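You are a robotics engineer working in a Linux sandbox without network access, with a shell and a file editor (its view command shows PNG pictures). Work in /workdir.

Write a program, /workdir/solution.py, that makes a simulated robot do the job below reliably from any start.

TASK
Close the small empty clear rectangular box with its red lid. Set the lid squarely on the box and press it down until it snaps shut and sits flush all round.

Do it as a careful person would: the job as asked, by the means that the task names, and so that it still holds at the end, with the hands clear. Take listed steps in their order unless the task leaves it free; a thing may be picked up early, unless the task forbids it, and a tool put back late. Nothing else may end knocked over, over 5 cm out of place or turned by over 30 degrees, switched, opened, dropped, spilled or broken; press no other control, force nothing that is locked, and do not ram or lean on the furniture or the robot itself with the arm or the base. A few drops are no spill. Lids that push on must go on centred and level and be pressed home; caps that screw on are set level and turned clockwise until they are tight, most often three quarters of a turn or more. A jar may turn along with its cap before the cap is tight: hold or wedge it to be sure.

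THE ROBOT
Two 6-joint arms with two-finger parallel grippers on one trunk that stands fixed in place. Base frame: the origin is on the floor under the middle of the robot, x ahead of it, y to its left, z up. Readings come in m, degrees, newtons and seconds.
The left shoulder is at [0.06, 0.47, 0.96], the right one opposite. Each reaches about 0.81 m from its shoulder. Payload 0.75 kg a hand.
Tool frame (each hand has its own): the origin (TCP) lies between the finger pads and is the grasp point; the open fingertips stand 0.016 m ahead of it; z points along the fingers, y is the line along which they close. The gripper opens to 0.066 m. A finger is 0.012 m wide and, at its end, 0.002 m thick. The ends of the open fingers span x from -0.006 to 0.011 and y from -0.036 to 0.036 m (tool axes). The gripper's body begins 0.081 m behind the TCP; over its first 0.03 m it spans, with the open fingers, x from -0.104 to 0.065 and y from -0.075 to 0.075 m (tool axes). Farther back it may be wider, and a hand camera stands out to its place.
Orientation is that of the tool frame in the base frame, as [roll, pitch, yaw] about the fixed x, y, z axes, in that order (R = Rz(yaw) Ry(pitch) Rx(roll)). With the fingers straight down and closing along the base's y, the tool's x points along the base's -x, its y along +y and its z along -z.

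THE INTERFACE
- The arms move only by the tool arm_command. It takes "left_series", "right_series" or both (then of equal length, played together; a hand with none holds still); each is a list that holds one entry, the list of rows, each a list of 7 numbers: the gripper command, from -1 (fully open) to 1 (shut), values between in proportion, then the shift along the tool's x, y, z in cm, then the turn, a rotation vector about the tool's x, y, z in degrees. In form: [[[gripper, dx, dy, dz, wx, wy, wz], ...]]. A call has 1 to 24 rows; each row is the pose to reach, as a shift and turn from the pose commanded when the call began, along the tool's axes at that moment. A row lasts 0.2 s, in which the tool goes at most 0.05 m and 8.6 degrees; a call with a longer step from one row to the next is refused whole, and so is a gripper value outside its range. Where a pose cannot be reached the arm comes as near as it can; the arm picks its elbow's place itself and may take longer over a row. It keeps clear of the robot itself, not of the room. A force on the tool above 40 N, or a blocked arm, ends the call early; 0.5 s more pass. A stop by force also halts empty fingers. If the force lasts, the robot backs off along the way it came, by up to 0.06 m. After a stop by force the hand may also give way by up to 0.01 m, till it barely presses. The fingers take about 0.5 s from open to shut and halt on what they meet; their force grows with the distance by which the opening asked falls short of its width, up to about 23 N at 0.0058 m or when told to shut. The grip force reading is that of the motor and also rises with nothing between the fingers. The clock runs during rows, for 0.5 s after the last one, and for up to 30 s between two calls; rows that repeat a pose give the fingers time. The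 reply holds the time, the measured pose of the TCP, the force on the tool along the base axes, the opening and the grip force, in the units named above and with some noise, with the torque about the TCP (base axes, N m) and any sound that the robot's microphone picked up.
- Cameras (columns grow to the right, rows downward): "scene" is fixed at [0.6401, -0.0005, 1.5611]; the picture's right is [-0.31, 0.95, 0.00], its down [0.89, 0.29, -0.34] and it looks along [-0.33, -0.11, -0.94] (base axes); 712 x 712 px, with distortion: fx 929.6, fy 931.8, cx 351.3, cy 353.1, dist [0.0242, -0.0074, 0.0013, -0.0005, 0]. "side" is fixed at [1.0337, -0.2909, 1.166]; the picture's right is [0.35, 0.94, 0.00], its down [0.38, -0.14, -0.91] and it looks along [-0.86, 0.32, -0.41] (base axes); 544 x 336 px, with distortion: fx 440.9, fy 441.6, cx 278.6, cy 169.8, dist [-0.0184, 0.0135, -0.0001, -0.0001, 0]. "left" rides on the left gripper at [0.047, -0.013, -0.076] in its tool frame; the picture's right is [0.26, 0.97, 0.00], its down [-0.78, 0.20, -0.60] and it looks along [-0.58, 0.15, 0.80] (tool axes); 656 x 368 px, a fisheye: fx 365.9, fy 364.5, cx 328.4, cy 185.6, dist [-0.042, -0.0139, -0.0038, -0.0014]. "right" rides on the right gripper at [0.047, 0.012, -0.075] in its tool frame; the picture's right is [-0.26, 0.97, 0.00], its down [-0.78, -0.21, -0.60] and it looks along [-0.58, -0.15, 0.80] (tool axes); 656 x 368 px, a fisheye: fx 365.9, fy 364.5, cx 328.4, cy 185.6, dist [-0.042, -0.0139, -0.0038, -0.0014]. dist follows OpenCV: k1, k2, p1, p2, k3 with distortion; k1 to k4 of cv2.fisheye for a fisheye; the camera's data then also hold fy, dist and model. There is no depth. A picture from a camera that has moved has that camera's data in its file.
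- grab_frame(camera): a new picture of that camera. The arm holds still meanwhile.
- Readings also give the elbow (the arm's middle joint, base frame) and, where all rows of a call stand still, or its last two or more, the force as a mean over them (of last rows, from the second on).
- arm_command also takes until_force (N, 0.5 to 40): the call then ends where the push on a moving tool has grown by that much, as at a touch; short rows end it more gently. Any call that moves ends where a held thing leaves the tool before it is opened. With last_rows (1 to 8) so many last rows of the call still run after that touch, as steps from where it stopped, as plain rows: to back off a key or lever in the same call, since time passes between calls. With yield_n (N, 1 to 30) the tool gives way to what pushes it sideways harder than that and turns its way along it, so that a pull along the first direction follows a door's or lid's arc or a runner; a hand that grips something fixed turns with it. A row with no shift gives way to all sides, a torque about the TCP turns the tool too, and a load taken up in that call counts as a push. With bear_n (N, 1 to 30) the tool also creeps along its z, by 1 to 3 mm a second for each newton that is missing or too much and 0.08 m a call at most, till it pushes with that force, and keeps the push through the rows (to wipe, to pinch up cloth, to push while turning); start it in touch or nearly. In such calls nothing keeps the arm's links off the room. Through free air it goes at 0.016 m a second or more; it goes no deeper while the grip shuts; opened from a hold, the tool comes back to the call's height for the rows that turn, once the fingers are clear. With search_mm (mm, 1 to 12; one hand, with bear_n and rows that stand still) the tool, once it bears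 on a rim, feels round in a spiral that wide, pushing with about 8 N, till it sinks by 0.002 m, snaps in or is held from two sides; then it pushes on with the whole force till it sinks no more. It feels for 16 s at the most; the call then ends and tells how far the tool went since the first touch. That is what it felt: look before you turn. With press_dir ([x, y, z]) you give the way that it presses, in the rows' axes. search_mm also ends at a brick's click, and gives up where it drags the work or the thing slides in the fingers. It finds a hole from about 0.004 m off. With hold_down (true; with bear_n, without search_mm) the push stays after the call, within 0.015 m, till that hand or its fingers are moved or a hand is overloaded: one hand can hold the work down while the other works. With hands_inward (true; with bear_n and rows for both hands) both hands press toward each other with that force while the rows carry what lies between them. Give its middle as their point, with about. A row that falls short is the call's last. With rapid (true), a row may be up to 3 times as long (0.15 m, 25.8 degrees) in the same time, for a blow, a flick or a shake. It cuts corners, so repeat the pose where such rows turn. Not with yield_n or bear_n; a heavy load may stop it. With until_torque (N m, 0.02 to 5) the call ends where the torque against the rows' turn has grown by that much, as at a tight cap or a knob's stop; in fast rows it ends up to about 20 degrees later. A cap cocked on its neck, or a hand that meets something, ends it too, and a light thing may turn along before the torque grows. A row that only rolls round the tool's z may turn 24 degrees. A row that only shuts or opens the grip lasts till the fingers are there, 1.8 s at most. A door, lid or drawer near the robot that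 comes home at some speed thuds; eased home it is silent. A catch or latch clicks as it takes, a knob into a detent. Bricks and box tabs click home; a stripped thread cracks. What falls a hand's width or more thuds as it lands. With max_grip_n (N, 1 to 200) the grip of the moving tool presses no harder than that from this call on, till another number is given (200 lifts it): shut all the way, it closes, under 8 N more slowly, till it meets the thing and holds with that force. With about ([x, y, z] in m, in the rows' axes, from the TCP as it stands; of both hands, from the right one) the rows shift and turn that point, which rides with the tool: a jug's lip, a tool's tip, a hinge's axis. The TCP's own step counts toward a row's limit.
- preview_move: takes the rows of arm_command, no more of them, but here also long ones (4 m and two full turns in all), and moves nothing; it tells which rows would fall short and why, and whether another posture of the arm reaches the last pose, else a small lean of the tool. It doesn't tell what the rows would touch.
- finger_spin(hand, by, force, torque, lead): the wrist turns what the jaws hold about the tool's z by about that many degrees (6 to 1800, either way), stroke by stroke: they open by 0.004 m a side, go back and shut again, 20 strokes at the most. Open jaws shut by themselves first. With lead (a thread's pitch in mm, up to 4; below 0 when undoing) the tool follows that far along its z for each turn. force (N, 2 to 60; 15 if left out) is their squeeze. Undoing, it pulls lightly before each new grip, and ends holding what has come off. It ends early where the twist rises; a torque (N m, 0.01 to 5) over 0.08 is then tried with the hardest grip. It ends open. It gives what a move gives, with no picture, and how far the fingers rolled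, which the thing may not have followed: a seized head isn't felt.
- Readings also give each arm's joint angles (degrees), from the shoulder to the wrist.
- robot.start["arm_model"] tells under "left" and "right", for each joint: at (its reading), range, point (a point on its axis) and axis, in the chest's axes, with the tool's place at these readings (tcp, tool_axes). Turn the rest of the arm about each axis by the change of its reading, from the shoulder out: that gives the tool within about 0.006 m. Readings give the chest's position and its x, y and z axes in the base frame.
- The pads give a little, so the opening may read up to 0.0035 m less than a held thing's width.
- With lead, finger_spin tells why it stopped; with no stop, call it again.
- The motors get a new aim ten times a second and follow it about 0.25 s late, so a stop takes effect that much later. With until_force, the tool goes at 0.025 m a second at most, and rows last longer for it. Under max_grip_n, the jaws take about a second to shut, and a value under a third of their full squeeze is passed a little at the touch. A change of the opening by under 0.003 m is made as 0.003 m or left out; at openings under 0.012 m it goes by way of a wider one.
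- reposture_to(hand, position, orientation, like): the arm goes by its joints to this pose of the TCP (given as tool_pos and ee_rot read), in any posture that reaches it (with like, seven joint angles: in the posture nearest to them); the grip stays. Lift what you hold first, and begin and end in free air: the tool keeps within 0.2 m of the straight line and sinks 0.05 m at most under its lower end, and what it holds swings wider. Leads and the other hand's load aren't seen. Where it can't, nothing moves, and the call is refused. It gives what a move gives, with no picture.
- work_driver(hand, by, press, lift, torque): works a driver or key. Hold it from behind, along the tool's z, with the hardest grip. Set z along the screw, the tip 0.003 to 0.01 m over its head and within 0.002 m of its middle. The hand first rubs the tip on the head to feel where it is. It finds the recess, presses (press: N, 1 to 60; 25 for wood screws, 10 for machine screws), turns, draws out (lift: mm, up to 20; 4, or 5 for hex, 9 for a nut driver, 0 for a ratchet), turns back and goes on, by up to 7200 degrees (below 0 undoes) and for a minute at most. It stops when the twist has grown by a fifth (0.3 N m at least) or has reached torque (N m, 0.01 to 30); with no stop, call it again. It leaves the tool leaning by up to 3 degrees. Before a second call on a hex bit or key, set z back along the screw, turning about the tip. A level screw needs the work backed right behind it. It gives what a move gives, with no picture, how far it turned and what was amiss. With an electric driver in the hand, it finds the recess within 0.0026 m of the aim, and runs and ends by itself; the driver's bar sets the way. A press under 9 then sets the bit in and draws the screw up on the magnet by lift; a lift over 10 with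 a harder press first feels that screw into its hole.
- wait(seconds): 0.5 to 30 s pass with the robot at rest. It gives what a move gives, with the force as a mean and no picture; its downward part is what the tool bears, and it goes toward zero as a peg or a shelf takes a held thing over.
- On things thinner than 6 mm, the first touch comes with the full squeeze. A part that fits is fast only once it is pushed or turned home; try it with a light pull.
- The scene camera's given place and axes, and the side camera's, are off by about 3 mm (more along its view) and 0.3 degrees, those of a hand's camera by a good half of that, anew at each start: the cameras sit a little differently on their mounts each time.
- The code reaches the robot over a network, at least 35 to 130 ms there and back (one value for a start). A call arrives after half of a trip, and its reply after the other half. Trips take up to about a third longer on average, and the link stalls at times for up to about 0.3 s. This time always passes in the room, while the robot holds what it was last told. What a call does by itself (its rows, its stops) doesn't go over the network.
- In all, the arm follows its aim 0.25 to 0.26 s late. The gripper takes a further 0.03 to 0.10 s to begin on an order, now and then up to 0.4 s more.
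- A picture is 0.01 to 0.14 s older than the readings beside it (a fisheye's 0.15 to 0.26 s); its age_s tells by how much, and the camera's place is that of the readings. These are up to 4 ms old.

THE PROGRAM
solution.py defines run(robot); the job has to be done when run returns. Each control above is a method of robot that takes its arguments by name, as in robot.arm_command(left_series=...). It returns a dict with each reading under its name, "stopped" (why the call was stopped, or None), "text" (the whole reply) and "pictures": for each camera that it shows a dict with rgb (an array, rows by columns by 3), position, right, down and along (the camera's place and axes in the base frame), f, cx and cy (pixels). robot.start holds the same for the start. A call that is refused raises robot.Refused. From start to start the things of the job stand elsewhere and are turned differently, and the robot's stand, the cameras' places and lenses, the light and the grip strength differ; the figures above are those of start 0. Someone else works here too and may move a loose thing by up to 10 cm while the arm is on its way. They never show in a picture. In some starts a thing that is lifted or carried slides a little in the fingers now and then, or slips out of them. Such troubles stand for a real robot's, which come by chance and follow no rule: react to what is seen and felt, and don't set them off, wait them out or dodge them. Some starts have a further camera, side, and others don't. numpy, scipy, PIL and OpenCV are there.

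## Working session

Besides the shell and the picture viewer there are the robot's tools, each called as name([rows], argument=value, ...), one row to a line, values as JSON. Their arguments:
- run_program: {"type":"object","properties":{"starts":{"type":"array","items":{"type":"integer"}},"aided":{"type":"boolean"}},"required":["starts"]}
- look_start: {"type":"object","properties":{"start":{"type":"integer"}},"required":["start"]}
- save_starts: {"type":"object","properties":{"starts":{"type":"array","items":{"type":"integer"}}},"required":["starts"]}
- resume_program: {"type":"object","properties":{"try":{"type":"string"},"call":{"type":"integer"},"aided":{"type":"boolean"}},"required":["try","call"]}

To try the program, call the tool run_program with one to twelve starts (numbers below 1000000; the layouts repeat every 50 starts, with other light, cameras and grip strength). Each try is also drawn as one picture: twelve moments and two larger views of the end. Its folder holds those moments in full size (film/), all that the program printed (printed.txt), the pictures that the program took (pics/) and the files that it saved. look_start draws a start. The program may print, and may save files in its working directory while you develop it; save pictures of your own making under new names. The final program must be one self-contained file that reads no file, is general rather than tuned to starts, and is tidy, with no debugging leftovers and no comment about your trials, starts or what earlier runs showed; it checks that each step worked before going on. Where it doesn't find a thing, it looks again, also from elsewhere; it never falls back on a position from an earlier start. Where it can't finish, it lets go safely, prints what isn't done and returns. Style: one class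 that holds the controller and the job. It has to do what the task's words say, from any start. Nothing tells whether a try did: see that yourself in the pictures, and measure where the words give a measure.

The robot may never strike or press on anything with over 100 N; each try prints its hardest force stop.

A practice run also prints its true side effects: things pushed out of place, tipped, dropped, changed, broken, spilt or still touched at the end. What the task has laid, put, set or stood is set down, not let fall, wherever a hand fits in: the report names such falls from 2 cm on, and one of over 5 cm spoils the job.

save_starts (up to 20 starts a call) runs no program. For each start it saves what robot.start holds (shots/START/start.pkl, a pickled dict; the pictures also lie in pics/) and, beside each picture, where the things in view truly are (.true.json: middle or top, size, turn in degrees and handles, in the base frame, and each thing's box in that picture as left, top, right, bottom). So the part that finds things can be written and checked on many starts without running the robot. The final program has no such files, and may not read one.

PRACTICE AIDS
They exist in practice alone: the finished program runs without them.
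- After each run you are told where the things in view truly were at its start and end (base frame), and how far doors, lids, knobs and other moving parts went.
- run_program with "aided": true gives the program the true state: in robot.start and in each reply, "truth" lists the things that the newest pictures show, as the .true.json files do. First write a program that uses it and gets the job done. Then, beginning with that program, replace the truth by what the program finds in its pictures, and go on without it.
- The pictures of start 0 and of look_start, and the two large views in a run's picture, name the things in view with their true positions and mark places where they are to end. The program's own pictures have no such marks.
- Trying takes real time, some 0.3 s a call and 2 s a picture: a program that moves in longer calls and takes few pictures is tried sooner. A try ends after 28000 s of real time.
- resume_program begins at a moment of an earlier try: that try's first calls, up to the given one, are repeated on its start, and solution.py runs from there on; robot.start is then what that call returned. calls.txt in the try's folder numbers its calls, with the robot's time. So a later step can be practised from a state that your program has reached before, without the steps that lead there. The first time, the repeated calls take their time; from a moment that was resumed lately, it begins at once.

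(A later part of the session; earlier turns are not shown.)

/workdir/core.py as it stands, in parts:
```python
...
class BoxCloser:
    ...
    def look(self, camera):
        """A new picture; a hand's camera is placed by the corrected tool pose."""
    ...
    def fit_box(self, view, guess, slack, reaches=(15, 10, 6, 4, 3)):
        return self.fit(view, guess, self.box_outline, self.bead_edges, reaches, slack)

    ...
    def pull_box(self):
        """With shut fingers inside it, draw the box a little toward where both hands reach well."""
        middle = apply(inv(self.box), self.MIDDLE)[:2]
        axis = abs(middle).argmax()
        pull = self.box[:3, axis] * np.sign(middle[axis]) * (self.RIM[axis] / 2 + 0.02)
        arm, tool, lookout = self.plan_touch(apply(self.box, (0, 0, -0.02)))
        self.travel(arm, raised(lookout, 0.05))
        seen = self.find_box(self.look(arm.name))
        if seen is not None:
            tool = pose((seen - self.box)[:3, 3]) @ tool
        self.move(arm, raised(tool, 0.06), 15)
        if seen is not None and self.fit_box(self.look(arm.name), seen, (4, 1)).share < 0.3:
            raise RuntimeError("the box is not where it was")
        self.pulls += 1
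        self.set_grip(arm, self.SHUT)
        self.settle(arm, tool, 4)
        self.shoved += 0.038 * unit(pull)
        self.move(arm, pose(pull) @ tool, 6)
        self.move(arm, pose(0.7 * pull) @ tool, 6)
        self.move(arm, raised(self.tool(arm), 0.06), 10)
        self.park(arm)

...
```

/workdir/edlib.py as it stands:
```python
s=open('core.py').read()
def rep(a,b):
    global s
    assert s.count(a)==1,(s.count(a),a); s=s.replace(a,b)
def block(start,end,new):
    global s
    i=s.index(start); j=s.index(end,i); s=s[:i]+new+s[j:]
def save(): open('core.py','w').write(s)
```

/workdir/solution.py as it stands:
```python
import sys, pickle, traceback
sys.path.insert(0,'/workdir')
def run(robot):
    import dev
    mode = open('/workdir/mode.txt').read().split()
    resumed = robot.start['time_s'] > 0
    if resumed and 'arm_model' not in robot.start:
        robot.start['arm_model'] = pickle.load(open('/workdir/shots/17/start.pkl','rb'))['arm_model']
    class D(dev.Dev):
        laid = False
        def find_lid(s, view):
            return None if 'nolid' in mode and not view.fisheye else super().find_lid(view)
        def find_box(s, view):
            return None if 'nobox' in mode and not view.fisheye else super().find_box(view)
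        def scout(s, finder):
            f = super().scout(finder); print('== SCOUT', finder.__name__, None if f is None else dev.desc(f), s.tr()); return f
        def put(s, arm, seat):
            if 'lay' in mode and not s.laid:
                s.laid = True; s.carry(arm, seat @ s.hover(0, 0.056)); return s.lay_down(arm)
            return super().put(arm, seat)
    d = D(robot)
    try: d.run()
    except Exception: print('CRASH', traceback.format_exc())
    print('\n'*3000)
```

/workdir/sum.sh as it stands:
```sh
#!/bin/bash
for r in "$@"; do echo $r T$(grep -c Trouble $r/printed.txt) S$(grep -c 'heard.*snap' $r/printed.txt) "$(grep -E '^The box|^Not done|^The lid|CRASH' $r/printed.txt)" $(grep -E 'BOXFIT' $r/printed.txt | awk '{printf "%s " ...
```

```bash
cd /workdir && ./sum.sh runs/037_*; for s in 464 514 664 714; do echo "--- $s"; grep -E '^==|Trouble|PULLFIT|heard|plan|The box' runs/037_start$s/printed.txt | cut -c1-120 | grep -vE 'carry|let_go|deliver'; grep -oE '^ +[0-9]+ . err|box \[[^]]*\] [-0-9.]+ t[0-9]+' runs/037_start$s/printed.txt | awk '/err/{n=$1;next} $0!=p{print "   ",n,$0;p=$0}'; done
```

```text
runs/037_start464 T1 S1 The box is shut. 0.98 0.91 lid [0.38, 0.133, 0.779] 164.0 t0
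runs/037_start507 T0 S1 The box is shut. 0.95 0.86 lid [0.351, 0.118, 0.779] 75.0 t0
runs/037_start514 T2 S1 The box is shut. 0.96 0.88 lid [0.381, 0.022, 0.779] 167.0 t0
runs/037_start517 T0 S1 The box is shut. 0.95 0.90 lid [0.373, 0.08, 0.779] -53.0 t0
runs/037_start525 T0 S1 The box is shut. 1.00 0.93 lid [0.361, 0.099, 0.779] 37.0 t0
runs/037_start528 T0 S1 The box is shut. 0.91 0.90 lid [0.43, 0.175, 0.779] -40.0 t0
runs/037_start664 T1 S1 The box is shut. 0.95 0.90 lid [0.428, 0.045, 0.779] 168.0 t0
runs/037_start714 T1 S1 The box is shut. 0.96 0.85 lid [0.403, 0.013, 0.779] 168.0 t0
--- 464
== survey call 0 t 0.0
== pick call 3 t 6.6
  plan inf 2.3 s
== pull_box call 3 t 6.6
  PULLFIT 0.09 [ 0.1 -2.   6.5 -0.1 -1.3 -1.4]
Trouble: the box is not where it was
== recover call 8 t 18.2
== survey call 10 t 23.6
== pick call 11 t 23.6
  plan 60.3 right [ 0.3543 -0.0913  0.7157] rpy [  0.    0.  179.9] 14 3.2 s
== pull_box call 11 t 23.6
  PULLFIT 0.74 [ 2.3 -1.9  0.3  0.4  0.8 -0.5]
== survey call 23 t 53.6
== pick call 24 t 53.6
  plan 15.2 right [ 0.3543 -0.0914  0.7157] rpy [  0.    0.  179.9] 10 1.5 s
== take call 24 t 53.6 right [ 0.3543 -0.0914  0.7157] rpy [  0.    0.  179.9] 10 0.0 0.003
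== hand_over call 42 t 83.0 right [0.369  0.0107 0.8306] rpy [  0.   0. 120.] left 18
== take call 50 t 95.0 left [0.37   0.0116 0.8328] rpy [  0.1   0.2 -60.1] 18 0.001 0.0015
== put call 70 t 124.3 left [0.3936 0.1368 0.7606] rpy [  0.   0. -15.]
== survey call 88 t 153.7
== press call 91 t 159.2
   !! 101 heard: snap
== survey call 104 t 182.8
The box is shut.
    1 box [0.336, 0.082, 0.75] -13.0 t0
    7 box [0.364, 0.14, 0.75] -13.0 t0
    19 box [0.396, 0.133, 0.75] -15.0 t0
    83 box [0.4, 0.133, 0.75] -15.0 t0
    84 box [0.404, 0.131, 0.75] -15.0 t0
    85 box [0.405, 0.13, 0.75] -15.0 t0
    88 box [0.407, 0.131, 0.75] -15.0 t0
    99 box [0.407, 0.13, 0.75] -15.0 t0
    100 box [0.408, 0.129, 0.75] -15.0 t0
    101 box [0.41, 0.128, 0.75] -15.0 t0
    102 box [0.412, 0.126, 0.75] -15.0 t0
    103 box [0.381, 0.132, 0.75] -15.0 t0
    104 box [0.38, 0.133, 0.75] -15.0 t0
--- 514
== survey call 0 t 0.0
== pick call 3 t 6.2
  plan inf 6.8 s
== pull_box call 3 t 6.2
  PULLFIT 0.2 [ 6.1  0.7 -3.2  0.3 -0.4 -0.3]
Trouble: the box is not where it was
== recover call 8 t 19.5
== survey call 10 t 25.0
== pick call 11 t 25.0
  plan 6.7 right [ 0.3623 -0.0985  0.7254] rpy [0.  0.  0.1] 14 0.1 s
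== take call 11 t 25.0 right [ 0.3623 -0.0985  0.7254] rpy [0.  0.  0.1] 14 0.0 0.003
Trouble: the right arm fell short of its aim
== recover call 15 t 34.2
== survey call 17 t 40.8
== pick call 18 t 40.8
  plan 15.0 right [ 0.3623 -0.0985  0.7266] rpy [   0.     0.  -179.9] 10 4.4 s
== take call 18 t 40.8 right [ 0.3623 -0.0985  0.7266] rpy [   0.     0.  -179.9] 10 0.0 0.003
== hand_over call 36 t 72.5 right [ 0.3664 -0.0422  0.8386] rpy [  0.   0. 140.] left 22
== take call 42 t 83.0 left [ 0.3671 -0.0432  0.8379] rpy [ -0.2  -0.2 -40.5] 22 0.001 0.0015
== put call 62 t 115.5 left [0.3762 0.0247 0.7686] rpy [  0.    0.  -12.9]
== survey call 79 t 143.1
== press call 82 t 149.3
   !! 95 heard: snap
== survey call 96 t 174.0
The box is shut.
    1 box [0.336, 0.082, 0.75] -12.0 t0
    7 box [0.369, 0.024, 0.75] -13.0 t0
    74 box [0.371, 0.023, 0.75] -14.0 t0
    75 box [0.375, 0.022, 0.75] -14.0 t0
    76 box [0.378, 0.019, 0.751] -14.0 t1
    79 box [0.38, 0.02, 0.75] -13.0 t0
    91 box [0.38, 0.021, 0.75] -13.0 t0
    93 box [0.381, 0.022, 0.75] -13.0 t0
    95 box [0.382, 0.023, 0.75] -13.0 t0
    96 box [0.381, 0.022, 0.75] -13.0 t0
--- 664
== survey call 0 t 0.0
== pick call 3 t 6.2
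  plan inf 2.8 s
== pull_box call 3 t 6.2
  PULLFIT 0.36 [-3.1 -7.6  0.  -0.4 -0.2 -0.3]
Trouble: something holds the left arm back
== recover call 10 t 22.4
== survey call 12 t 28.2
== pick call 13 t 28.2
  plan 11.3 right [ 0.3524 -0.1018  0.723 ] rpy [  0.    0.  179.8] 10 1.3 s
== take call 13 t 28.2 right [ 0.3524 -0.1018  0.723 ] rpy [  0.    0.  179.8] 10 0.0 0.003
== hand_over call 31 t 57.2 right [ 0.379  -0.0345  0.835 ] rpy [  0.   0. 140.] left 22
== take call 37 t 66.5 left [ 0.3793 -0.0342  0.8335] rpy [ -0.1   0.1 -40.5] 22 0.001 0.0015
== put call 58 t 98.9 left [0.4146 0.0457 0.765 ] rpy [  0.    0.  -13.2]
== survey call 75 t 125.7
== press call 78 t 131.4
   !! 88 heard: snap
== survey call 89 t 150.1
The box is shut.
    1 box [0.336, 0.082, 0.75] -12.0 t0
    7 box [0.407, 0.059, 0.75] -13.0 t0
    11 box [0.413, 0.048, 0.75] -13.0 t0
    70 box [0.415, 0.047, 0.75] -13.0 t0
    71 box [0.42, 0.046, 0.75] -13.0 t0
    72 box [0.423, 0.046, 0.75] -13.0 t0
    75 box [0.425, 0.048, 0.75] -12.0 t0
    86 box [0.426, 0.047, 0.75] -12.0 t0
    87 box [0.428, 0.045, 0.75] -12.0 t0
--- 714
== survey call 0 t 0.0
== pick call 3 t 6.7
  plan inf 2.6 s
== pull_box call 3 t 6.7
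  PULLFIT 0.23 [-1.9 -1.8 -2.8 -0.6 -0.1 -0.4]
Trouble: the box is not where it was
== recover call 8 t 18.3
== survey call 10 t 23.6
== pick call 11 t 23.6
  plan 11.4 right [ 0.3465 -0.0961  0.7242] rpy [   0.     0.  -179.9] 10 2.4 s
== take call 11 t 23.6 right [ 0.3465 -0.0961  0.7242] rpy [   0.     0.  -179.9] 10 0.0 0.003
== hand_over call 29 t 54.2 right [ 0.3635 -0.0424  0.8362] rpy [  0.   0. 140.] left 22
== take call 35 t 63.8 left [ 0.3652 -0.0408  0.8379] rpy [  0.5   0.  -40.3] 22 0.001 0.0015
== put call 56 t 96.7 left [0.3867 0.0197 0.7662] rpy [  0.   0. -12.]
== survey call 74 t 126.5
== press call 77 t 132.8
   !! 90 heard: snap
== survey call 91 t 157.8
The box is shut.
    1 box [0.336, 0.082, 0.75] -13.0 t0
    7 box [0.391, 0.016, 0.75] -12.0 t0
    69 box [0.394, 0.014, 0.75] -12.0 t0
    70 box [0.399, 0.014, 0.75] -13.0 t0
    71 box [0.401, 0.013, 0.751] -12.0 t0
    74 box [0.403, 0.014, 0.75] -12.0 t0
    91 box [0.403, 0.013, 0.75] -12.0 t0
```

```bash
cd /workdir && cat > e2.py <<'E'
from edlib import *
rep('''self.fit_box(self.look(arm.name), seen, (4, 1)).share < 0.3:''','''self.fit_box(self.look(arm.name), seen, (4, 1)).share < 0.5 - 0.04 * self.troubles:''')
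save()
E
python e2.py && cp core.py solution.py && cp core.py core_v11.py && python -m pyflakes solution.py; awk 'length>130' solution.py; wc -l solution.py; sed -n '/def pull_box/,/def pick/p' solution.py
```

```text
1049 solution.py
    def pull_box(self):
        """With shut fingers inside it, draw the box a little toward where both hands reach well."""
        middle = apply(inv(self.box), self.MIDDLE)[:2]
        axis = abs(middle).argmax()
        pull = self.box[:3, axis] * np.sign(middle[axis]) * (self.RIM[axis] / 2 + 0.02)
        arm, tool, lookout = self.plan_touch(apply(self.box, (0, 0, -0.02)))
        self.travel(arm, raised(lookout, 0.05))
        seen = self.find_box(self.look(arm.name))
        if seen is not None:
            tool = pose((seen - self.box)[:3, 3]) @ tool
        self.move(arm, raised(tool, 0.06), 15)
        if seen is not None and self.fit_box(self.look(arm.name), seen, (4, 1)).share < 0.5 - 0.04 * self.troubles:
            raise RuntimeError("the box is not where it was")
        self.pulls += 1
        self.set_grip(arm, self.SHUT)
        self.settle(arm, tool, 4)
        self.shoved += 0.038 * unit(pull)
        self.move(arm, pose(pull) @ tool, 6)
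        self.move(arm, pose(0.7 * pull) @ tool, 6)
        self.move(arm, raised(self.tool(arm), 0.06), 10)
        self.park(arm)
    def pick(self):
python3.13: No module named pyflakes
```

run_program(starts=[30,31,32,33,34,35,36,37,38,39])

```text
start 30: the program ran to its end; ended at 105 s after 62 calls; force stops 0; side effects: none; picture: runs/038_start30/film.png
truly, at the start (base frame, m): sample box middle [0.447, -0.011, 0.75], turned 162.0 degrees; lid middle [0.53, -0.177, 0.738], turned -135.0 degrees; storage box middle [0.494, 0.416, 0.788], turned -129.0 degrees
truly, at the end (base frame, m): sample box middle [0.458, -0.009, 0.75], turned 162.0 degrees; storage box middle [0.494, 0.416, 0.788], turned -129.0 degrees; cord lock middle [0.45, 0.697, 0.73], turned -53.0 degrees; plastic dish middle [0.399, 0.724, 0.739], turned -135.0 degrees; burred cord lock middle [0.423, 0.72, 0.73], turned -87.0 degrees; cord lock middle [0.456, 0.712, 0.73], turned -173.0 degrees; cord lock without plunger middle [0.399, 0.741, 0.73], turned -95.0 degrees; cord lock middle [0.36, 0.75, 0.73], turned -125.0 degrees; cord lock middle [0.456, 0.728, 0.73], turned 5.0 degrees; cord lock middle [0.383, 0.755, 0.73], turned 15.0 degrees; cord lock middle [0.453, 0.745, 0.73], turned -145.0 degrees; cord lock middle [0.422, 0.756, 0.73], turned -165.0 degrees; burred cord lock middle [0.444, 0.76, 0.73], turned -105.0 degrees; cord lock middle [0.397, 0.781, 0.73], turned 65.0 degrees
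truly, parts that move: kitchen scale tare button slides from 0 (shut) to 2 (open) mm: -0 at the start, -0 to -0 on the way, -0 at the end
The box is shut.

start 31: the program ran to its end; ended at 92 s after 54 calls; force stops 0; side effects: none; picture: runs/038_start31/film.png
truly, at the start (base frame, m): sample box middle [0.379, 0.079, 0.75], turned -123.0 degrees; storage box middle [0.458, 0.451, 0.788], turned -129.0 degrees; lid middle [0.495, -0.141, 0.738], turned -135.0 degrees; kitchen scale middle [0.714, 0.057, 0.729], turned -45.0 degrees; kitchen scale tare button middle [0.692, -0.043, 0.739], slid to -0.0 (shut 0.0, open 0.002)
truly, at the end (base frame, m): sample box middle [0.388, 0.084, 0.75], turned -122.0 degrees; storage box middle [0.458, 0.451, 0.788], turned -129.0 degrees; lid middle [0.388, 0.084, 0.779], turned -122.0 degrees
truly, parts that move: kitchen scale tare button slides from 0 (shut) to 2 (open) mm: -0 at the start, -0 to -0 on the way, -0 at the end; black cord lock plunger slides from 0 (shut) to 3 (open) mm: -0 at the start, -0 to -0 on the way, -0 at the end
The box is shut.

start 32: the program ran to its end; ended at 147 s after 90 calls; force stops 0; side effects: none; picture: runs/038_start32/film.png
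truly, at the start (base frame, m): sample box middle [0.359, 0.017, 0.75], turned -30.0 degrees; lid middle [0.53, -0.177, 0.738], turned -135.0 degrees; kitchen scale tare button middle [0.728, -0.078, 0.739], slid to -0.0 (shut 0.0, open 0.002)
truly, at the end (base frame, m): sample box middle [0.366, 0.01, 0.75], turned -30.0 degrees; storage box middle [0.493, 0.416, 0.788], turned -129.0 degrees
truly, parts that move: kitchen scale tare button slides from 0 (shut) to 2 (open) mm: -0 at the start, -0 to -0 on the way, -0 at the end
The box is shut.

start 33: the program ran to its end; ended at 91 s after 57 calls; force stops 0; side effects: none; picture: runs/038_start33/film.png
truly, at the start (base frame, m): sample box middle [0.348, 0.082, 0.75], turned -127.0 degrees; lid middle [0.495, -0.141, 0.738], turned -135.0 degrees; storage box middle [0.458, 0.451, 0.788], turned -129.0 degrees
truly, at the end (base frame, m): sample box middle [0.359, 0.085, 0.75], turned -128.0 degrees; storage box middle [0.458, 0.451, 0.788], turned -129.0 degrees; lid middle [0.359, 0.085, 0.779], turned -128.0 degrees
truly, parts that move: kitchen scale tare button slides from 0 (shut) to 2 (open) mm: -0 at the start, -0 to -0 on the way, -0 at the end
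The box is shut.

start 34: the program ran to its end; ended at 94 s after 55 calls; force stops 0; side effects: none; picture: runs/038_start34/film.png
truly, at the start (base frame, m): sample box middle [0.427, 0.013, 0.75], turned -145.0 degrees; lid middle [0.53, -0.177, 0.738], turned -135.0 degrees; storage box middle [0.494, 0.416, 0.788], turned -129.0 degrees; kitchen scale tare button middle [0.728, -0.078, 0.739], slid to -0.0 (shut 0.0, open 0.002)
truly, at the end (base frame, m): sample box middle [0.441, 0.016, 0.75], turned -145.0 degrees; storage box middle [0.494, 0.416, 0.788], turned -129.0 degrees
truly, parts that move: kitchen scale tare button slides from 0 (shut) to 2 (open) mm: -0 at the start, -0 to -0 on the way, -0 at the end
The box is shut.

start 35: the program ran to its end; ended at 97 s after 60 calls; force stops 0; side effects: none; picture: runs/038_start35/film.png
truly, at the start (base frame, m): sample box middle [0.449, -0.037, 0.75], turned -160.0 degrees; lid middle [0.53, -0.177, 0.738], turned -135.0 degrees; storage box middle [0.493, 0.416, 0.788], turned -129.0 degrees
truly, at the end (base frame, m): sample box middle [0.459, -0.031, 0.75], turned -160.0 degrees; storage box middle [0.493, 0.416, 0.788], turned -129.0 degrees; cord lock middle [0.449, 0.697, 0.73], turned -53.0 degrees; plastic dish middle [0.399, 0.724, 0.739], turned -135.0 degrees; burred cord lock middle [0.423, 0.72, 0.73], turned -87.0 degrees; cord lock middle [0.456, 0.712, 0.73], turned -173.0 degrees; black cord lock plunger middle [0.356, 0.744, 0.73], slid to -0.0 (shut 0.0, open 0.003); cord lock without plunger middle [0.398, 0.741, 0.73], turned -95.0 degrees; cord lock middle [0.36, 0.75, 0.73], turned -125.0 degrees; cord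 lock middle [0.456, 0.728, 0.73], turned 5.0 degrees; cord lock middle [0.383, 0.755, 0.73], turned 15.0 degrees; cord lock middle [0.453, 0.745, 0.73], turned -145.0 degrees; cord lock middle [0.422, 0.756, 0.73], turned -165.0 degrees; burred cord lock middle [0.444, 0.76, 0.73], turned -105.0 degrees; cord lock middle [0.397, 0.781, 0.73], turned 65.0 degrees
truly, parts that move: black cord lock plunger slides from 0 (shut) to 3 (open) mm: -0 at the start, -0 to -0 on the way, -0 at the end; kitchen scale tare button slides from 0 (shut) to 2 (open) mm: -0 at the start, -0 to -0 on the way, -0 at the end
The box is shut.

start 36: the program ran to its end; ended at 130 s after 79 calls; force stops 0; side effects: none; picture: runs/038_start36/film.png
truly, at the start (base frame, m): sample box middle [0.438, 0.098, 0.75], turned -111.0 degrees; lid middle [0.45, -0.1, 0.738], turned 180.0 degrees; kitchen scale tare button middle [0.659, -0.17, 0.739], slid to -0.0 (shut 0.0, open 0.002)
truly, at the end (base frame, m): sample box middle [0.441, 0.108, 0.75], turned -110.0 degrees; lid middle [0.441, 0.108, 0.779], turned -110.0 degrees
truly, parts that move: kitchen scale tare button slides from 0 (shut) to 2 (open) mm: -0 at the start, -0 to -0 on the way, -0 at the end
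Trouble: the right arm was stopped: stopped in row 7 (right hand): the held thing left the tool; the commanded pose is now the measured one
The box is shut.

start 37: the program ran to its end; ended at 142 s after 89 calls; force stops 0; side effects: none; picture: runs/038_start37/film.png
truly, at the start (base frame, m): sample box middle [0.431, 0.13, 0.75], turned 148.0 degrees; storage box middle [0.493, 0.416, 0.788], turned -129.0 degrees; lid middle [0.53, -0.177, 0.738], turned -135.0 degrees
truly, at the end (base frame, m): sample box middle [0.446, 0.124, 0.75], turned 149.0 degrees; storage box middle [0.493, 0.416, 0.788], turned -129.0 degrees; plastic dish middle [0.399, 0.724, 0.739], turned -135.0 degrees; cord lock middle [0.36, 0.75, 0.73], turned -125.0 degrees; lid middle [0.446, 0.124, 0.779], turned -31.0 degrees
truly, parts that move: black cord lock plunger slides from 0 (shut) to 3 (open) mm: -0 at the start, -0 to -0 on the way, -0 at the end; burred cord lock plunger slides from 0 (shut) to 3 (open) mm: -0 at the start, -0 to -0 on the way, -0 at the end; kitchen scale tare button slides from 0 (shut) to 2 (open) mm: -0 at the start, -0 to -0 on the way, -0 at the end
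The box is shut.

start 38: the program ran to its end; ended at 100 s after 60 calls; force stops 0; side effects: none; picture: runs/038_start38/film.png
truly, at the start (base frame, m): sample box middle [0.41, 0.1, 0.75], turned -135.0 degrees; storage box middle [0.494, 0.416, 0.788], turned -129.0 degrees; lid middle [0.53, -0.177, 0.738], turned -135.0 degrees
truly, at the end (base frame, m): sample box middle [0.421, 0.105, 0.75], turned -133.0 degrees; storage box middle [0.494, 0.416, 0.788], turned -129.0 degrees; plastic dish middle [0.399, 0.724, 0.739], turned -135.0 degrees; cord lock middle [0.36, 0.75, 0.73], turned -125.0 degrees; lid middle [0.421, 0.105, 0.779], turned -133.0 degrees
truly, parts that move: black cord lock plunger slides from 0 (shut) to 3 (open) mm: -0 at the start, -0 to -0 on the way, -0 at the end; kitchen scale tare button slides from 0 (shut) to 2 (open) mm: -0 at the start, -0 to -0 on the way, -0 at the end
The box is shut.

start 39: the program ran to its end; ended at 92 s after 58 calls; force stops 0; side effects: none; picture: runs/038_start39/film.png
truly, at the start (base frame, m): sample box middle [0.456, 0.076, 0.75], turned 47.0 degrees; lid middle [0.566, -0.141, 0.738], turned -135.0 degrees; kitchen scale tare button middle [0.763, -0.043, 0.739], slid to -0.0 (shut 0.0, open 0.002)
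truly, at the end (base frame, m): sample box middle [0.467, 0.08, 0.75], turned 48.0 degrees; storage box middle [0.529, 0.451, 0.788], turned -129.0 degrees
truly, parts that move: kitchen scale tare button slides from 0 (shut) to 2 (open) mm: -0 at the start, -0 to -0 on the way, -0 at the end
The box is shut.
```

```bash
cd /workdir && ls runs/038_start30 runs/038_start30/film; ls runs/038_start30/pics | tail -5; tail -3 runs/038_start30/calls.txt; cat mont.py
```

```text
runs/038_start30:
calls.txt
film
film.png
pics
printed.txt
solution.py

runs/038_start30/film:
00_0s.png
01_6s.png
02_17s.png
03_30s.png
04_40s.png
05_52s.png
06_59s.png
07_71s.png
08_82s.png
09_94s.png
10_105s.png
11_105s.png
057_scene.png
061_right.json
061_right.png
078_scene.json
078_scene.png
60 100.9 s arm_command
61 104.7 s arm_command
62 104.8 s grab_frame
import sys, cv2, numpy as np
def mont(files, out, cols, size=None, labels=None):
    ims=[cv2.imread(f) if isinstance(f,str) else f for f in files]
    if size: ims=[cv2.resize(i,(size,int(size*i.shape[0]/i.shape[1])),interpolation=cv2.INTER_AREA if size<i.shape[1] else cv2.INTER_CUBIC) for i in ims]
    h=max(i.shape[0] for i in ims); w=max(i.shape[1] for i in ims)
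    rows=(len(ims)+cols-1)//cols
    M=np.zeros((rows*h,cols*w,3),np.uint8)
    for k,i in enumerate(ims):
        i=np.ascontiguousarray(i)
        if labels: cv2.putText(i,str(labels[k]),(4,16),0,0.5,(0,255,255),1)
        M[k//cols*h:k//cols*h+i.shape[0],k%cols*w:k%cols*w+i.shape[1]]=i
    cv2.imwrite(out,M)
if __name__=='__main__':
    mont(sys.argv[4:],sys.argv[1],int(sys.argv[2]),int(sys.argv[3]),[f.split('/')[-1][:-4] for f in sys.argv[4:]])
```

View /workdir/runs/038_start36/film.png

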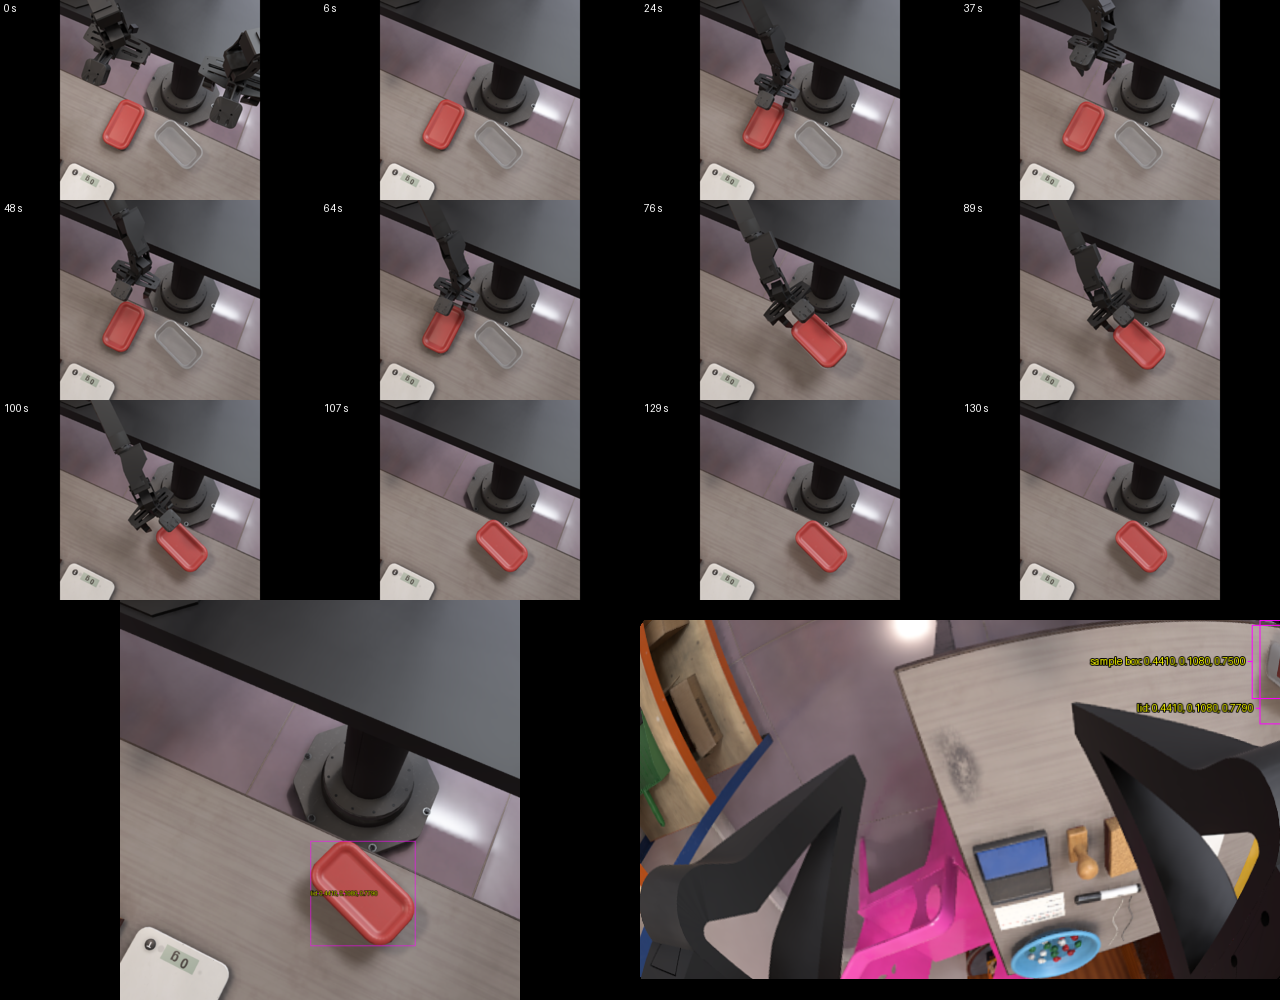

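```bash
cd /workdir && cp solution.py final_a.py && cat > probe.py <<'E'
def run(robot):
    seen = {}
    for reply in [robot.start, robot.grab_frame(camera="scene")]:
        for t in reply.get("truth") or []:
            if t["name"] in ("lid", "sample box"):
                seen[t["name"]] = t
    try:
        for t in robot.grab_frame(camera="side").get("truth") or []:
            if t["name"] in ("lid", "sample box"):
                seen[t["name"]] = t
    except robot.Refused:
        print("no side camera")
    for t in seen.values():
        print(t["name"], t["centre"], "yaw", t["yaw"], "tilt", t["tilt"])
E
cp probe.py solution.py; for s in 30 32 34 35 39; do tail -1 runs/038_start$s/calls.txt; done
```

```text
62 104.8 s grab_frame
90 147.4 s grab_frame
55 93.8 s grab_frame
60 97.5 s grab_frame
58 92.4 s grab_frame
```

resume_program(try="038_start30", call=62, aided=true)

```text
start 30: the program ran to its end; ended at 105 s after 2 calls; force stops 0; side effects: none; picture: runs/039_start30/film.png
truly, at the start (base frame, m): sample box middle [0.447, -0.011, 0.75], turned 162.0 degrees; lid middle [0.53, -0.177, 0.738], turned -135.0 degrees; storage box middle [0.494, 0.416, 0.788], turned -129.0 degrees
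truly, at the end (base frame, m): sample box middle [0.458, -0.009, 0.75], turned 162.0 degrees; storage box middle [0.494, 0.416, 0.788], turned -129.0 degrees; cord lock middle [0.45, 0.697, 0.73], turned -53.0 degrees; plastic dish middle [0.399, 0.724, 0.739], turned -135.0 degrees; burred cord lock middle [0.423, 0.72, 0.73], turned -87.0 degrees; cord lock middle [0.456, 0.712, 0.73], turned -173.0 degrees; cord lock without plunger middle [0.399, 0.741, 0.73], turned -95.0 degrees; cord lock middle [0.36, 0.75, 0.73], turned -125.0 degrees; cord lock middle [0.456, 0.728, 0.73], turned 5.0 degrees; cord lock middle [0.383, 0.755, 0.73], turned 15.0 degrees; cord lock middle [0.453, 0.745, 0.73], turned -145.0 degrees; cord lock middle [0.422, 0.756, 0.73], turned -165.0 degrees; burred cord lock middle [0.444, 0.76, 0.73], turned -105.0 degrees; cord lock middle [0.397, 0.781, 0.73], turned 65.0 degrees
sample box [0.458, -0.009, 0.75] yaw 162.0 tilt 0
```

resume_program(try="038_start32", call=90, aided=true)

```text
start 32: the program ran to its end; ended at 148 s after 2 calls; force stops 0; side effects: none; picture: runs/040_start32/film.png
truly, at the start (base frame, m): sample box middle [0.359, 0.017, 0.75], turned -30.0 degrees; lid middle [0.53, -0.177, 0.738], turned -135.0 degrees; kitchen scale tare button middle [0.728, -0.078, 0.739], slid to -0.0 (shut 0.0, open 0.002)
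truly, at the end (base frame, m): sample box middle [0.366, 0.01, 0.75], turned -30.0 degrees; storage box middle [0.493, 0.416, 0.788], turned -129.0 degrees; cord lock middle [0.449, 0.697, 0.73], turned -53.0 degrees; plastic dish middle [0.399, 0.724, 0.739], turned -135.0 degrees; burred cord lock middle [0.423, 0.72, 0.73], turned -87.0 degrees; cord lock without plunger middle [0.398, 0.741, 0.73], turned -95.0 degrees; cord lock middle [0.36, 0.75, 0.73], turned -125.0 degrees; cord lock middle [0.383, 0.755, 0.73], turned 15.0 degrees; cord lock middle [0.422, 0.756, 0.73], turned -165.0 degrees
truly, parts that move: kitchen scale tare button slides from 0 (shut) to 2 (open) mm: -0 at the start, -0 to -0 on the way, -0 at the end
sample box [0.366, 0.01, 0.75] yaw -30.0 tilt 0
```

resume_program(try="038_start34", call=55, aided=true)

```text
start 34: the program ran to its end; ended at 94 s after 2 calls; force stops 0; side effects: none; picture: runs/041_start34/film.png
truly, at the start (base frame, m): sample box middle [0.427, 0.013, 0.75], turned -145.0 degrees; lid middle [0.53, -0.177, 0.738], turned -135.0 degrees; storage box middle [0.494, 0.416, 0.788], turned -129.0 degrees; kitchen scale tare button middle [0.728, -0.078, 0.739], slid to -0.0 (shut 0.0, open 0.002)
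truly, at the end (base frame, m): sample box middle [0.441, 0.016, 0.75], turned -145.0 degrees; storage box middle [0.494, 0.416, 0.788], turned -129.0 degrees; cord lock middle [0.45, 0.697, 0.73], turned -53.0 degrees; plastic dish middle [0.399, 0.724, 0.739], turned -135.0 degrees; burred cord lock middle [0.423, 0.72, 0.73], turned -87.0 degrees; cord lock without plunger middle [0.399, 0.741, 0.73], turned -95.0 degrees; cord lock middle [0.36, 0.75, 0.73], turned -125.0 degrees; cord lock middle [0.456, 0.728, 0.73], turned 5.0 degrees; cord lock middle [0.383, 0.755, 0.73], turned 15.0 degrees; cord lock middle [0.453, 0.745, 0.73], turned -145.0 degrees; cord lock middle [0.422, 0.756, 0.73], turned -165.0 degrees; burred cord lock middle [0.444, 0.76, 0.73], turned -105.0 degrees; cord lock middle [0.397, 0.781, 0.73], turned 65.0 degrees
truly, parts that move: kitchen scale tare button slides from 0 (shut) to 2 (open) mm: -0 at the start, -0 to -0 on the way, -0 at the end
sample box [0.441, 0.016, 0.75] yaw -145.0 tilt 0
```

resume_program(try="038_start35", call=60, aided=true)

```text
start 35: the program ran to its end; ended at 98 s after 2 calls; force stops 0; side effects: none; picture: runs/042_start35/film.png
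truly, at the start (base frame, m): sample box middle [0.449, -0.037, 0.75], turned -160.0 degrees; lid middle [0.53, -0.177, 0.738], turned -135.0 degrees; storage box middle [0.493, 0.416, 0.788], turned -129.0 degrees
truly, at the end (base frame, m): sample box middle [0.459, -0.031, 0.75], turned -160.0 degrees; storage box middle [0.493, 0.416, 0.788], turned -129.0 degrees; cord lock middle [0.449, 0.697, 0.73], turned -53.0 degrees; plastic dish middle [0.399, 0.724, 0.739], turned -135.0 degrees; burred cord lock middle [0.423, 0.72, 0.73], turned -87.0 degrees; cord lock middle [0.456, 0.712, 0.73], turned -173.0 degrees; black cord lock plunger middle [0.356, 0.744, 0.73], slid to -0.0 (shut 0.0, open 0.003); cord lock without plunger middle [0.398, 0.741, 0.73], turned -95.0 degrees; cord lock middle [0.36, 0.75, 0.73], turned -125.0 degrees; cord lock middle [0.456, 0.728, 0.73], turned 5.0 degrees; cord lock middle [0.383, 0.755, 0.73], turned 15.0 degrees; cord lock middle [0.453, 0.745, 0.73], turned -145.0 degrees; cord lock middle [0.422, 0.756, 0.73], turned -165.0 degrees; burred cord lock middle [0.444, 0.76, 0.73], turned -105.0 degrees; cord lock middle [0.397, 0.781, 0.73], turned 65.0 degrees
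truly, parts that move: black cord lock plunger slides from 0 (shut) to 3 (open) mm: -0 at the start, -0 to -0 on the way, -0 at the end; kitchen scale tare button slides from 0 (shut) to 2 (open) mm: -0 at the start, -0 to -0 on the way, -0 at the end
sample box [0.459, -0.031, 0.75] yaw -160.0 tilt 0
```

resume_program(try="038_start39", call=58, aided=true)

```text
start 39: the program ran to its end; ended at 93 s after 2 calls; force stops 0; side effects: none; picture: runs/043_start39/film.png
truly, at the start (base frame, m): sample box middle [0.456, 0.076, 0.75], turned 47.0 degrees; lid middle [0.566, -0.141, 0.738], turned -135.0 degrees; kitchen scale tare button middle [0.763, -0.043, 0.739], slid to -0.0 (shut 0.0, open 0.002)
truly, at the end (base frame, m): sample box middle [0.467, 0.08, 0.75], turned 48.0 degrees; storage box middle [0.529, 0.451, 0.788], turned -129.0 degrees; cord lock middle [0.485, 0.732, 0.73], turned -53.0 degrees; plastic dish middle [0.435, 0.759, 0.739], turned -135.0 degrees; burred cord lock middle [0.458, 0.755, 0.73], turned -87.0 degrees; cord lock middle [0.395, 0.785, 0.73], turned -125.0 degrees; cord lock without plunger middle [0.434, 0.776, 0.73], turned -95.0 degrees
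truly, parts that move: kitchen scale tare button slides from 0 (shut) to 2 (open) mm: -0 at the start, -0 to -0 on the way, -0 at the end
sample box [0.467, 0.08, 0.75] yaw 48.0 tilt 0
```

```bash
cd /workdir && cp final_a.py solution.py && cmp solution.py runs/038_start30/solution.py && echo restored; ls runs | tail -6
```

```text
restored
038_start39
039_start30
040_start32
041_start34
042_start35
043_start39
```

View /workdir/runs/038_start30/film.png

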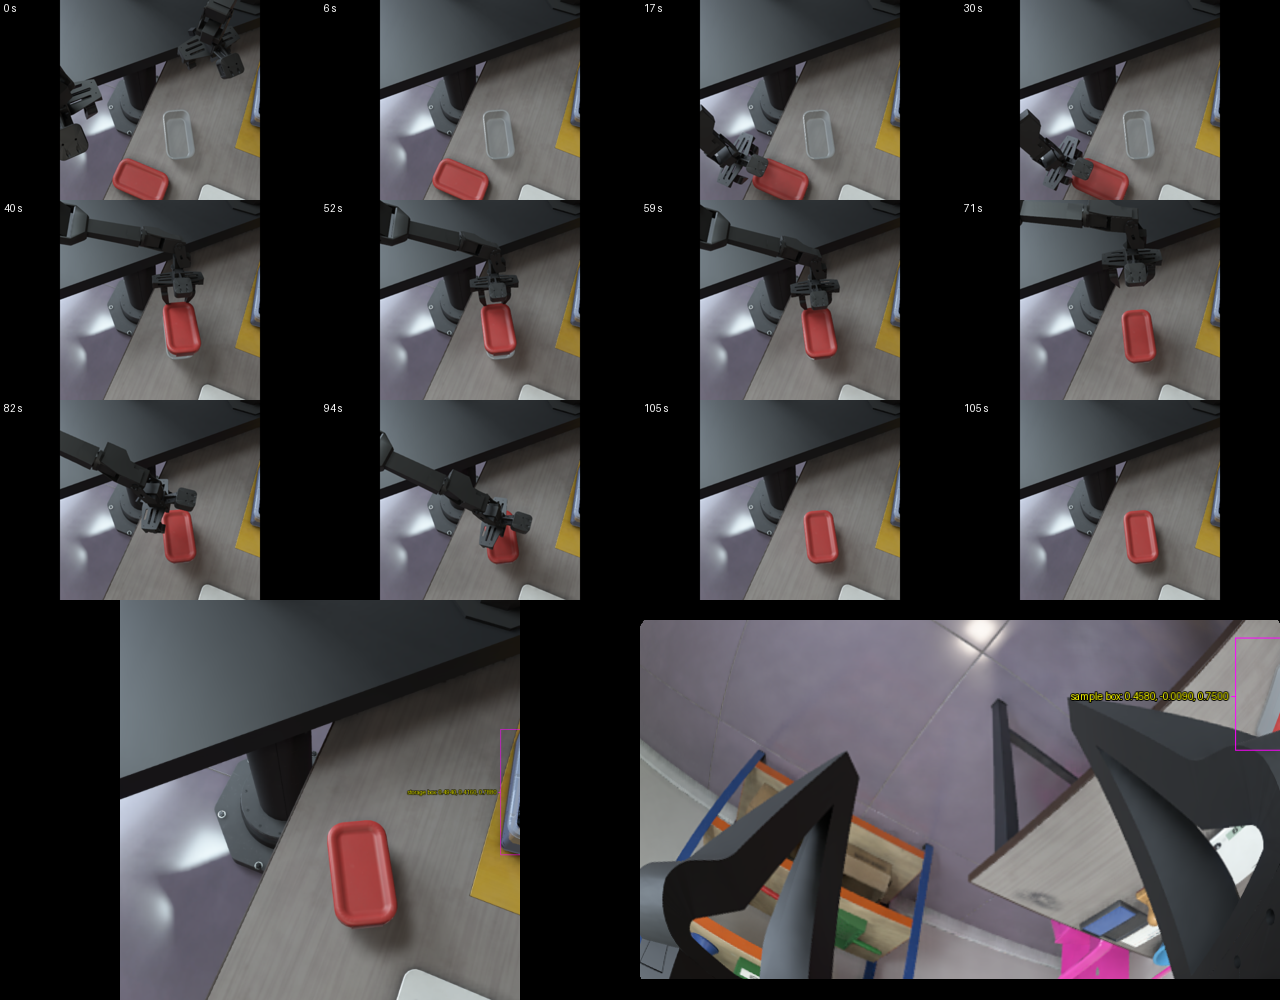

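```bash
cd /workdir && ls runs/039_start30/pics runs/04[0-3]_*/pics; grep -E 'lid \[' runs/037_start514/printed.txt | tail -4 | cut -c1-60,140-330; tail -c 3300 runs/037_start514/printed.txt | grep -v '^$' | tail -4 | cut -c1-250
```

```text
runs/039_start30/pics:
080_scene.json
080_scene.png
081_scene.json
081_scene.png
082_side.json
082_side.png

runs/040_start32/pics:
114_scene.json
114_scene.png
115_scene.json
115_scene.png
116_side.json
116_side.png

runs/041_start34/pics:
071_scene.json
071_scene.png
072_scene.json
072_scene.png
073_side.json
073_side.png

runs/042_start35/pics:
077_scene.json
077_scene.png
078_scene.json
078_scene.png
079_side.json
079_side.png

runs/043_start39/pics:
074_scene.json
074_scene.png
075_scene.json
075_scene.png
076_side.json
076_side.png
    94 r err [ 4.6  7.8 20.3  1.9 -1.3  0. ] q [58. 46. 72. .63]  box [0.381, 0.022, 0.75] -13.0 t0 lid [0.381, 0.023, 0.78] 167.0 t0
    95 r err [ 5.5  8.9 23.3  2.3 -1.5  0.1] q [58. 46. 72. 3]  box [0.382, 0.023, 0.75] -13.0 t0 lid [0.382, 0.023, 0.779] 167.0 t0
    96 r err [ 0.4 -1.2 -0.6 -0.2 -0.1 -0. ] q [58. 43. 70. .63]  box [0.381, 0.022, 0.75] -13.0 t0 lid [0.381, 0.022, 0.779] 167.0 t0
    97 r err [ 1.2 -0.4 -0.7 -0.1  0.1 -0. ] q [58. 37. 60. .63]  box [0.381, 0.022, 0.75] -13.0 t0 lid [0.381, 0.022, 0.779] 167.0 t0
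 lid scene share 1.00 [0.3938 0.025  0.7638] rpy [ -0.2   2.6 166.9] d [ 0.1  0.1 -0.5 -0.1 -0.1 -0. ]  box [0.381, 0.022, 0.75] -13.0 t0
  [99] lid scene share 1.00 [0.3923 0.0244 0.7689] rpy [ -0.    0.1 167.3] d [ 0.   0.  -0.1 -0.  -0.1 -0. ]  box [0.381, 0.022, 0.75] -13.0 t0
The box is shut.
```

```bash
cd /workdir && cat > probe.py <<'E'
def run(robot):
    seen = {}
    for reply in [robot.start] + [robot.grab_frame(camera=c) for c in ("right", "left")]:
        for t in reply.get("truth") or []:
            if t["name"] in ("lid", "sample box"):
                seen[t["name"]] = t
    for t in seen.values():
        print("PROBE", t["name"], t["centre"], "yaw", t["yaw"], "tilt", t["tilt"])
E
cp probe.py solution.py; python mont.py sides.png 2 816 runs/039_start30/pics/*side.png runs/04[0-3]_*/pics/*side.png
```

```text
(no output)
```

resume_program(try="038_start30", call=59, aided=true)

```text
start 30: the program ran to its end; ended at 99 s after 2 calls; force stops 0; side effects: none; picture: runs/044_start30/film.png
truly, at the start (base frame, m): sample box middle [0.447, -0.011, 0.75], turned 162.0 degrees; lid middle [0.53, -0.177, 0.738], turned -135.0 degrees; storage box middle [0.494, 0.416, 0.788], turned -129.0 degrees
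truly, at the end (base frame, m): sample box middle [0.458, -0.009, 0.75], turned 162.0 degrees; lid middle [0.458, -0.009, 0.779], turned 163.0 degrees; storage box middle [0.494, 0.416, 0.788], turned -129.0 degrees; kitchen scale tare button middle [0.728, -0.078, 0.739], slid to -0.0 (shut 0.0, open 0.002); kitchen scale middle [0.75, 0.021, 0.729], turned -45.0 degrees; burred cord lock middle [0.373, 0.673, 0.73], turned -50.0 degrees; sanding block middle [0.824, -0.117, 0.735], turned -133.0 degrees; cord lock middle [0.45, 0.697, 0.73], turned -53.0 degrees; plastic dish middle [0.399, 0.724, 0.739], turned -135.0 degrees; burred cord lock middle [0.423, 0.72, 0.73], turned -87.0 degrees; cord lock without plunger middle [0.399, 0.741, 0.73], turned -95.0 degrees; cord lock middle [0.36, 0.75, 0.73], turned -125.0 degrees; cord lock middle [0.456, 0.728, 0.73], turned 5.0 degrees; cord lock middle [0.383, 0.755, 0.73], turned 15.0 degrees; cord lock middle [0.453, 0.745, 0.73], turned -145.0 degrees; cord lock middle [0.422, 0.756, 0.73], turned -165.0 degrees
truly, parts that move: kitchen scale tare button slides from 0 (shut) to 2 (open) mm: -0 at the start, -0 to -0 on the way, -0 at the end
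PROBE sample box [0.458, -0.009, 0.75] yaw 162.0 tilt 0
PROBE lid [0.458, -0.009, 0.779] yaw 163.0 tilt 0
```

resume_program(try="038_start32", call=87, aided=true)

```text
start 32: the program ran to its end; ended at 141 s after 2 calls; force stops 0; side effects: none; picture: runs/045_start32/film.png
truly, at the start (base frame, m): sample box middle [0.359, 0.017, 0.75], turned -30.0 degrees; lid middle [0.53, -0.177, 0.738], turned -135.0 degrees; kitchen scale tare button middle [0.728, -0.078, 0.739], slid to -0.0 (shut 0.0, open 0.002)
truly, at the end (base frame, m): sample box middle [0.366, 0.01, 0.75], turned -30.0 degrees; lid middle [0.366, 0.01, 0.779], turned -30.0 degrees; storage box middle [0.493, 0.416, 0.788], turned -129.0 degrees; burred cord lock middle [0.372, 0.673, 0.73], turned -50.0 degrees; kitchen scale tare button middle [0.728, -0.078, 0.739], slid to -0.0 (shut 0.0, open 0.002); kitchen scale middle [0.75, 0.021, 0.729], turned -45.0 degrees; cord lock middle [0.449, 0.697, 0.73], turned -53.0 degrees; plastic dish middle [0.399, 0.724, 0.739], turned -135.0 degrees; burred cord lock middle [0.423, 0.72, 0.73], turned -87.0 degrees; cord lock without plunger middle [0.398, 0.741, 0.73], turned -95.0 degrees; cord lock middle [0.36, 0.75, 0.73], turned -125.0 degrees; cord lock middle [0.456, 0.728, 0.73], turned 5.0 degrees; cord lock middle [0.383, 0.755, 0.73], turned 15.0 degrees; cord lock middle [0.453, 0.745, 0.73], turned -145.0 degrees; cord lock middle [0.422, 0.756, 0.73], turned -165.0 degrees; burred cord lock middle [0.444, 0.76, 0.73], turned -105.0 degrees
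truly, parts that move: kitchen scale tare button slides from 0 (shut) to 2 (open) mm: -0 at the start, -0 to -0 on the way, -0 at the end
PROBE sample box [0.366, 0.01, 0.75] yaw -30.0 tilt 0
PROBE lid [0.366, 0.01, 0.779] yaw -30.0 tilt 0
```

resume_program(try="038_start34", call=52, aided=true)

```text
start 34: the program ran to its end; ended at 88 s after 2 calls; force stops 0; side effects: none; picture: runs/046_start34/film.png
truly, at the start (base frame, m): sample box middle [0.427, 0.013, 0.75], turned -145.0 degrees; lid middle [0.53, -0.177, 0.738], turned -135.0 degrees; storage box middle [0.494, 0.416, 0.788], turned -129.0 degrees; kitchen scale tare button middle [0.728, -0.078, 0.739], slid to -0.0 (shut 0.0, open 0.002)
truly, at the end (base frame, m): sample box middle [0.441, 0.016, 0.75], turned -145.0 degrees; lid middle [0.441, 0.016, 0.779], turned -146.0 degrees; kitchen scale tare button middle [0.728, -0.078, 0.739], slid to -0.0 (shut 0.0, open 0.002); kitchen scale middle [0.75, 0.021, 0.729], turned -45.0 degrees; storage box middle [0.494, 0.416, 0.788], turned -129.0 degrees; sanding block middle [0.824, -0.117, 0.735], turned -133.0 degrees
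truly, parts that move: kitchen scale tare button slides from 0 (shut) to 2 (open) mm: -0 at the start, -0 to -0 on the way, -0 at the end
PROBE sample box [0.441, 0.016, 0.75] yaw -145.0 tilt 0
PROBE lid [0.441, 0.016, 0.779] yaw -146.0 tilt 0
```

resume_program(try="038_start35", call=57, aided=true)

```text
start 35: the program ran to its end; ended at 91 s after 2 calls; force stops 0; side effects: none; picture: runs/047_start35/film.png
truly, at the start (base frame, m): sample box middle [0.449, -0.037, 0.75], turned -160.0 degrees; lid middle [0.53, -0.177, 0.738], turned -135.0 degrees; storage box middle [0.493, 0.416, 0.788], turned -129.0 degrees
truly, at the end (base frame, m): sample box middle [0.459, -0.031, 0.75], turned -160.0 degrees; lid middle [0.459, -0.031, 0.779], turned -160.0 degrees; kitchen scale tare button middle [0.728, -0.078, 0.739], slid to -0.0 (shut 0.0, open 0.002); storage box middle [0.493, 0.416, 0.788], turned -129.0 degrees; kitchen scale middle [0.75, 0.021, 0.729], turned -45.0 degrees; burred cord lock middle [0.372, 0.673, 0.73], turned -50.0 degrees; sanding block middle [0.824, -0.117, 0.735], turned -133.0 degrees; cord lock middle [0.449, 0.697, 0.73], turned -53.0 degrees; plastic dish middle [0.399, 0.724, 0.739], turned -135.0 degrees; burred cord lock middle [0.423, 0.72, 0.73], turned -87.0 degrees; cord lock middle [0.456, 0.712, 0.73], turned -173.0 degrees; cord lock without plunger middle [0.398, 0.741, 0.73], turned -95.0 degrees; cord lock middle [0.36, 0.75, 0.73], turned -125.0 degrees; cord lock middle [0.456, 0.728, 0.73], turned 5.0 degrees; cord lock middle [0.383, 0.755, 0.73], turned 15.0 degrees; cord lock middle [0.453, 0.745, 0.73], turned -145.0 degrees
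truly, parts that move: black cord lock plunger slides from 0 (shut) to 3 (open) mm: -0 at the start, -0 to -0 on the way, -0 at the end; kitchen scale tare button slides from 0 (shut) to 2 (open) mm: -0 at the start, -0 to -0 on the way, -0 at the end
PROBE sample box [0.459, -0.031, 0.75] yaw -160.0 tilt 0
PROBE lid [0.459, -0.031, 0.779] yaw -160.0 tilt 0
```

resume_program(try="038_start39", call=55, aided=true)

```text
start 39: the program ran to its end; ended at 87 s after 2 calls; force stops 0; side effects: none; picture: runs/048_start39/film.png
truly, at the start (base frame, m): sample box middle [0.456, 0.076, 0.75], turned 47.0 degrees; lid middle [0.566, -0.141, 0.738], turned -135.0 degrees; kitchen scale tare button middle [0.763, -0.043, 0.739], slid to -0.0 (shut 0.0, open 0.002)
truly, at the end (base frame, m): sample box middle [0.467, 0.08, 0.75], turned 48.0 degrees; lid middle [0.467, 0.08, 0.779], turned -132.0 degrees; kitchen scale tare button middle [0.763, -0.043, 0.739], slid to -0.0 (shut 0.0, open 0.002); kitchen scale middle [0.785, 0.057, 0.729], turned -45.0 degrees; storage box middle [0.529, 0.451, 0.788], turned -129.0 degrees; sanding block middle [0.859, -0.081, 0.735], turned -133.0 degrees
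truly, parts that move: kitchen scale tare button slides from 0 (shut) to 2 (open) mm: -0 at the start, -0 to -0 on the way, -0 at the end
PROBE sample box [0.467, 0.08, 0.75] yaw 48.0 tilt 0
PROBE lid [0.467, 0.08, 0.779] yaw -132.0 tilt 0
```

```bash
cd /workdir && cp final_a.py solution.py && cmp solution.py runs/038_start30/solution.py && echo restored
```

```text
restored
```

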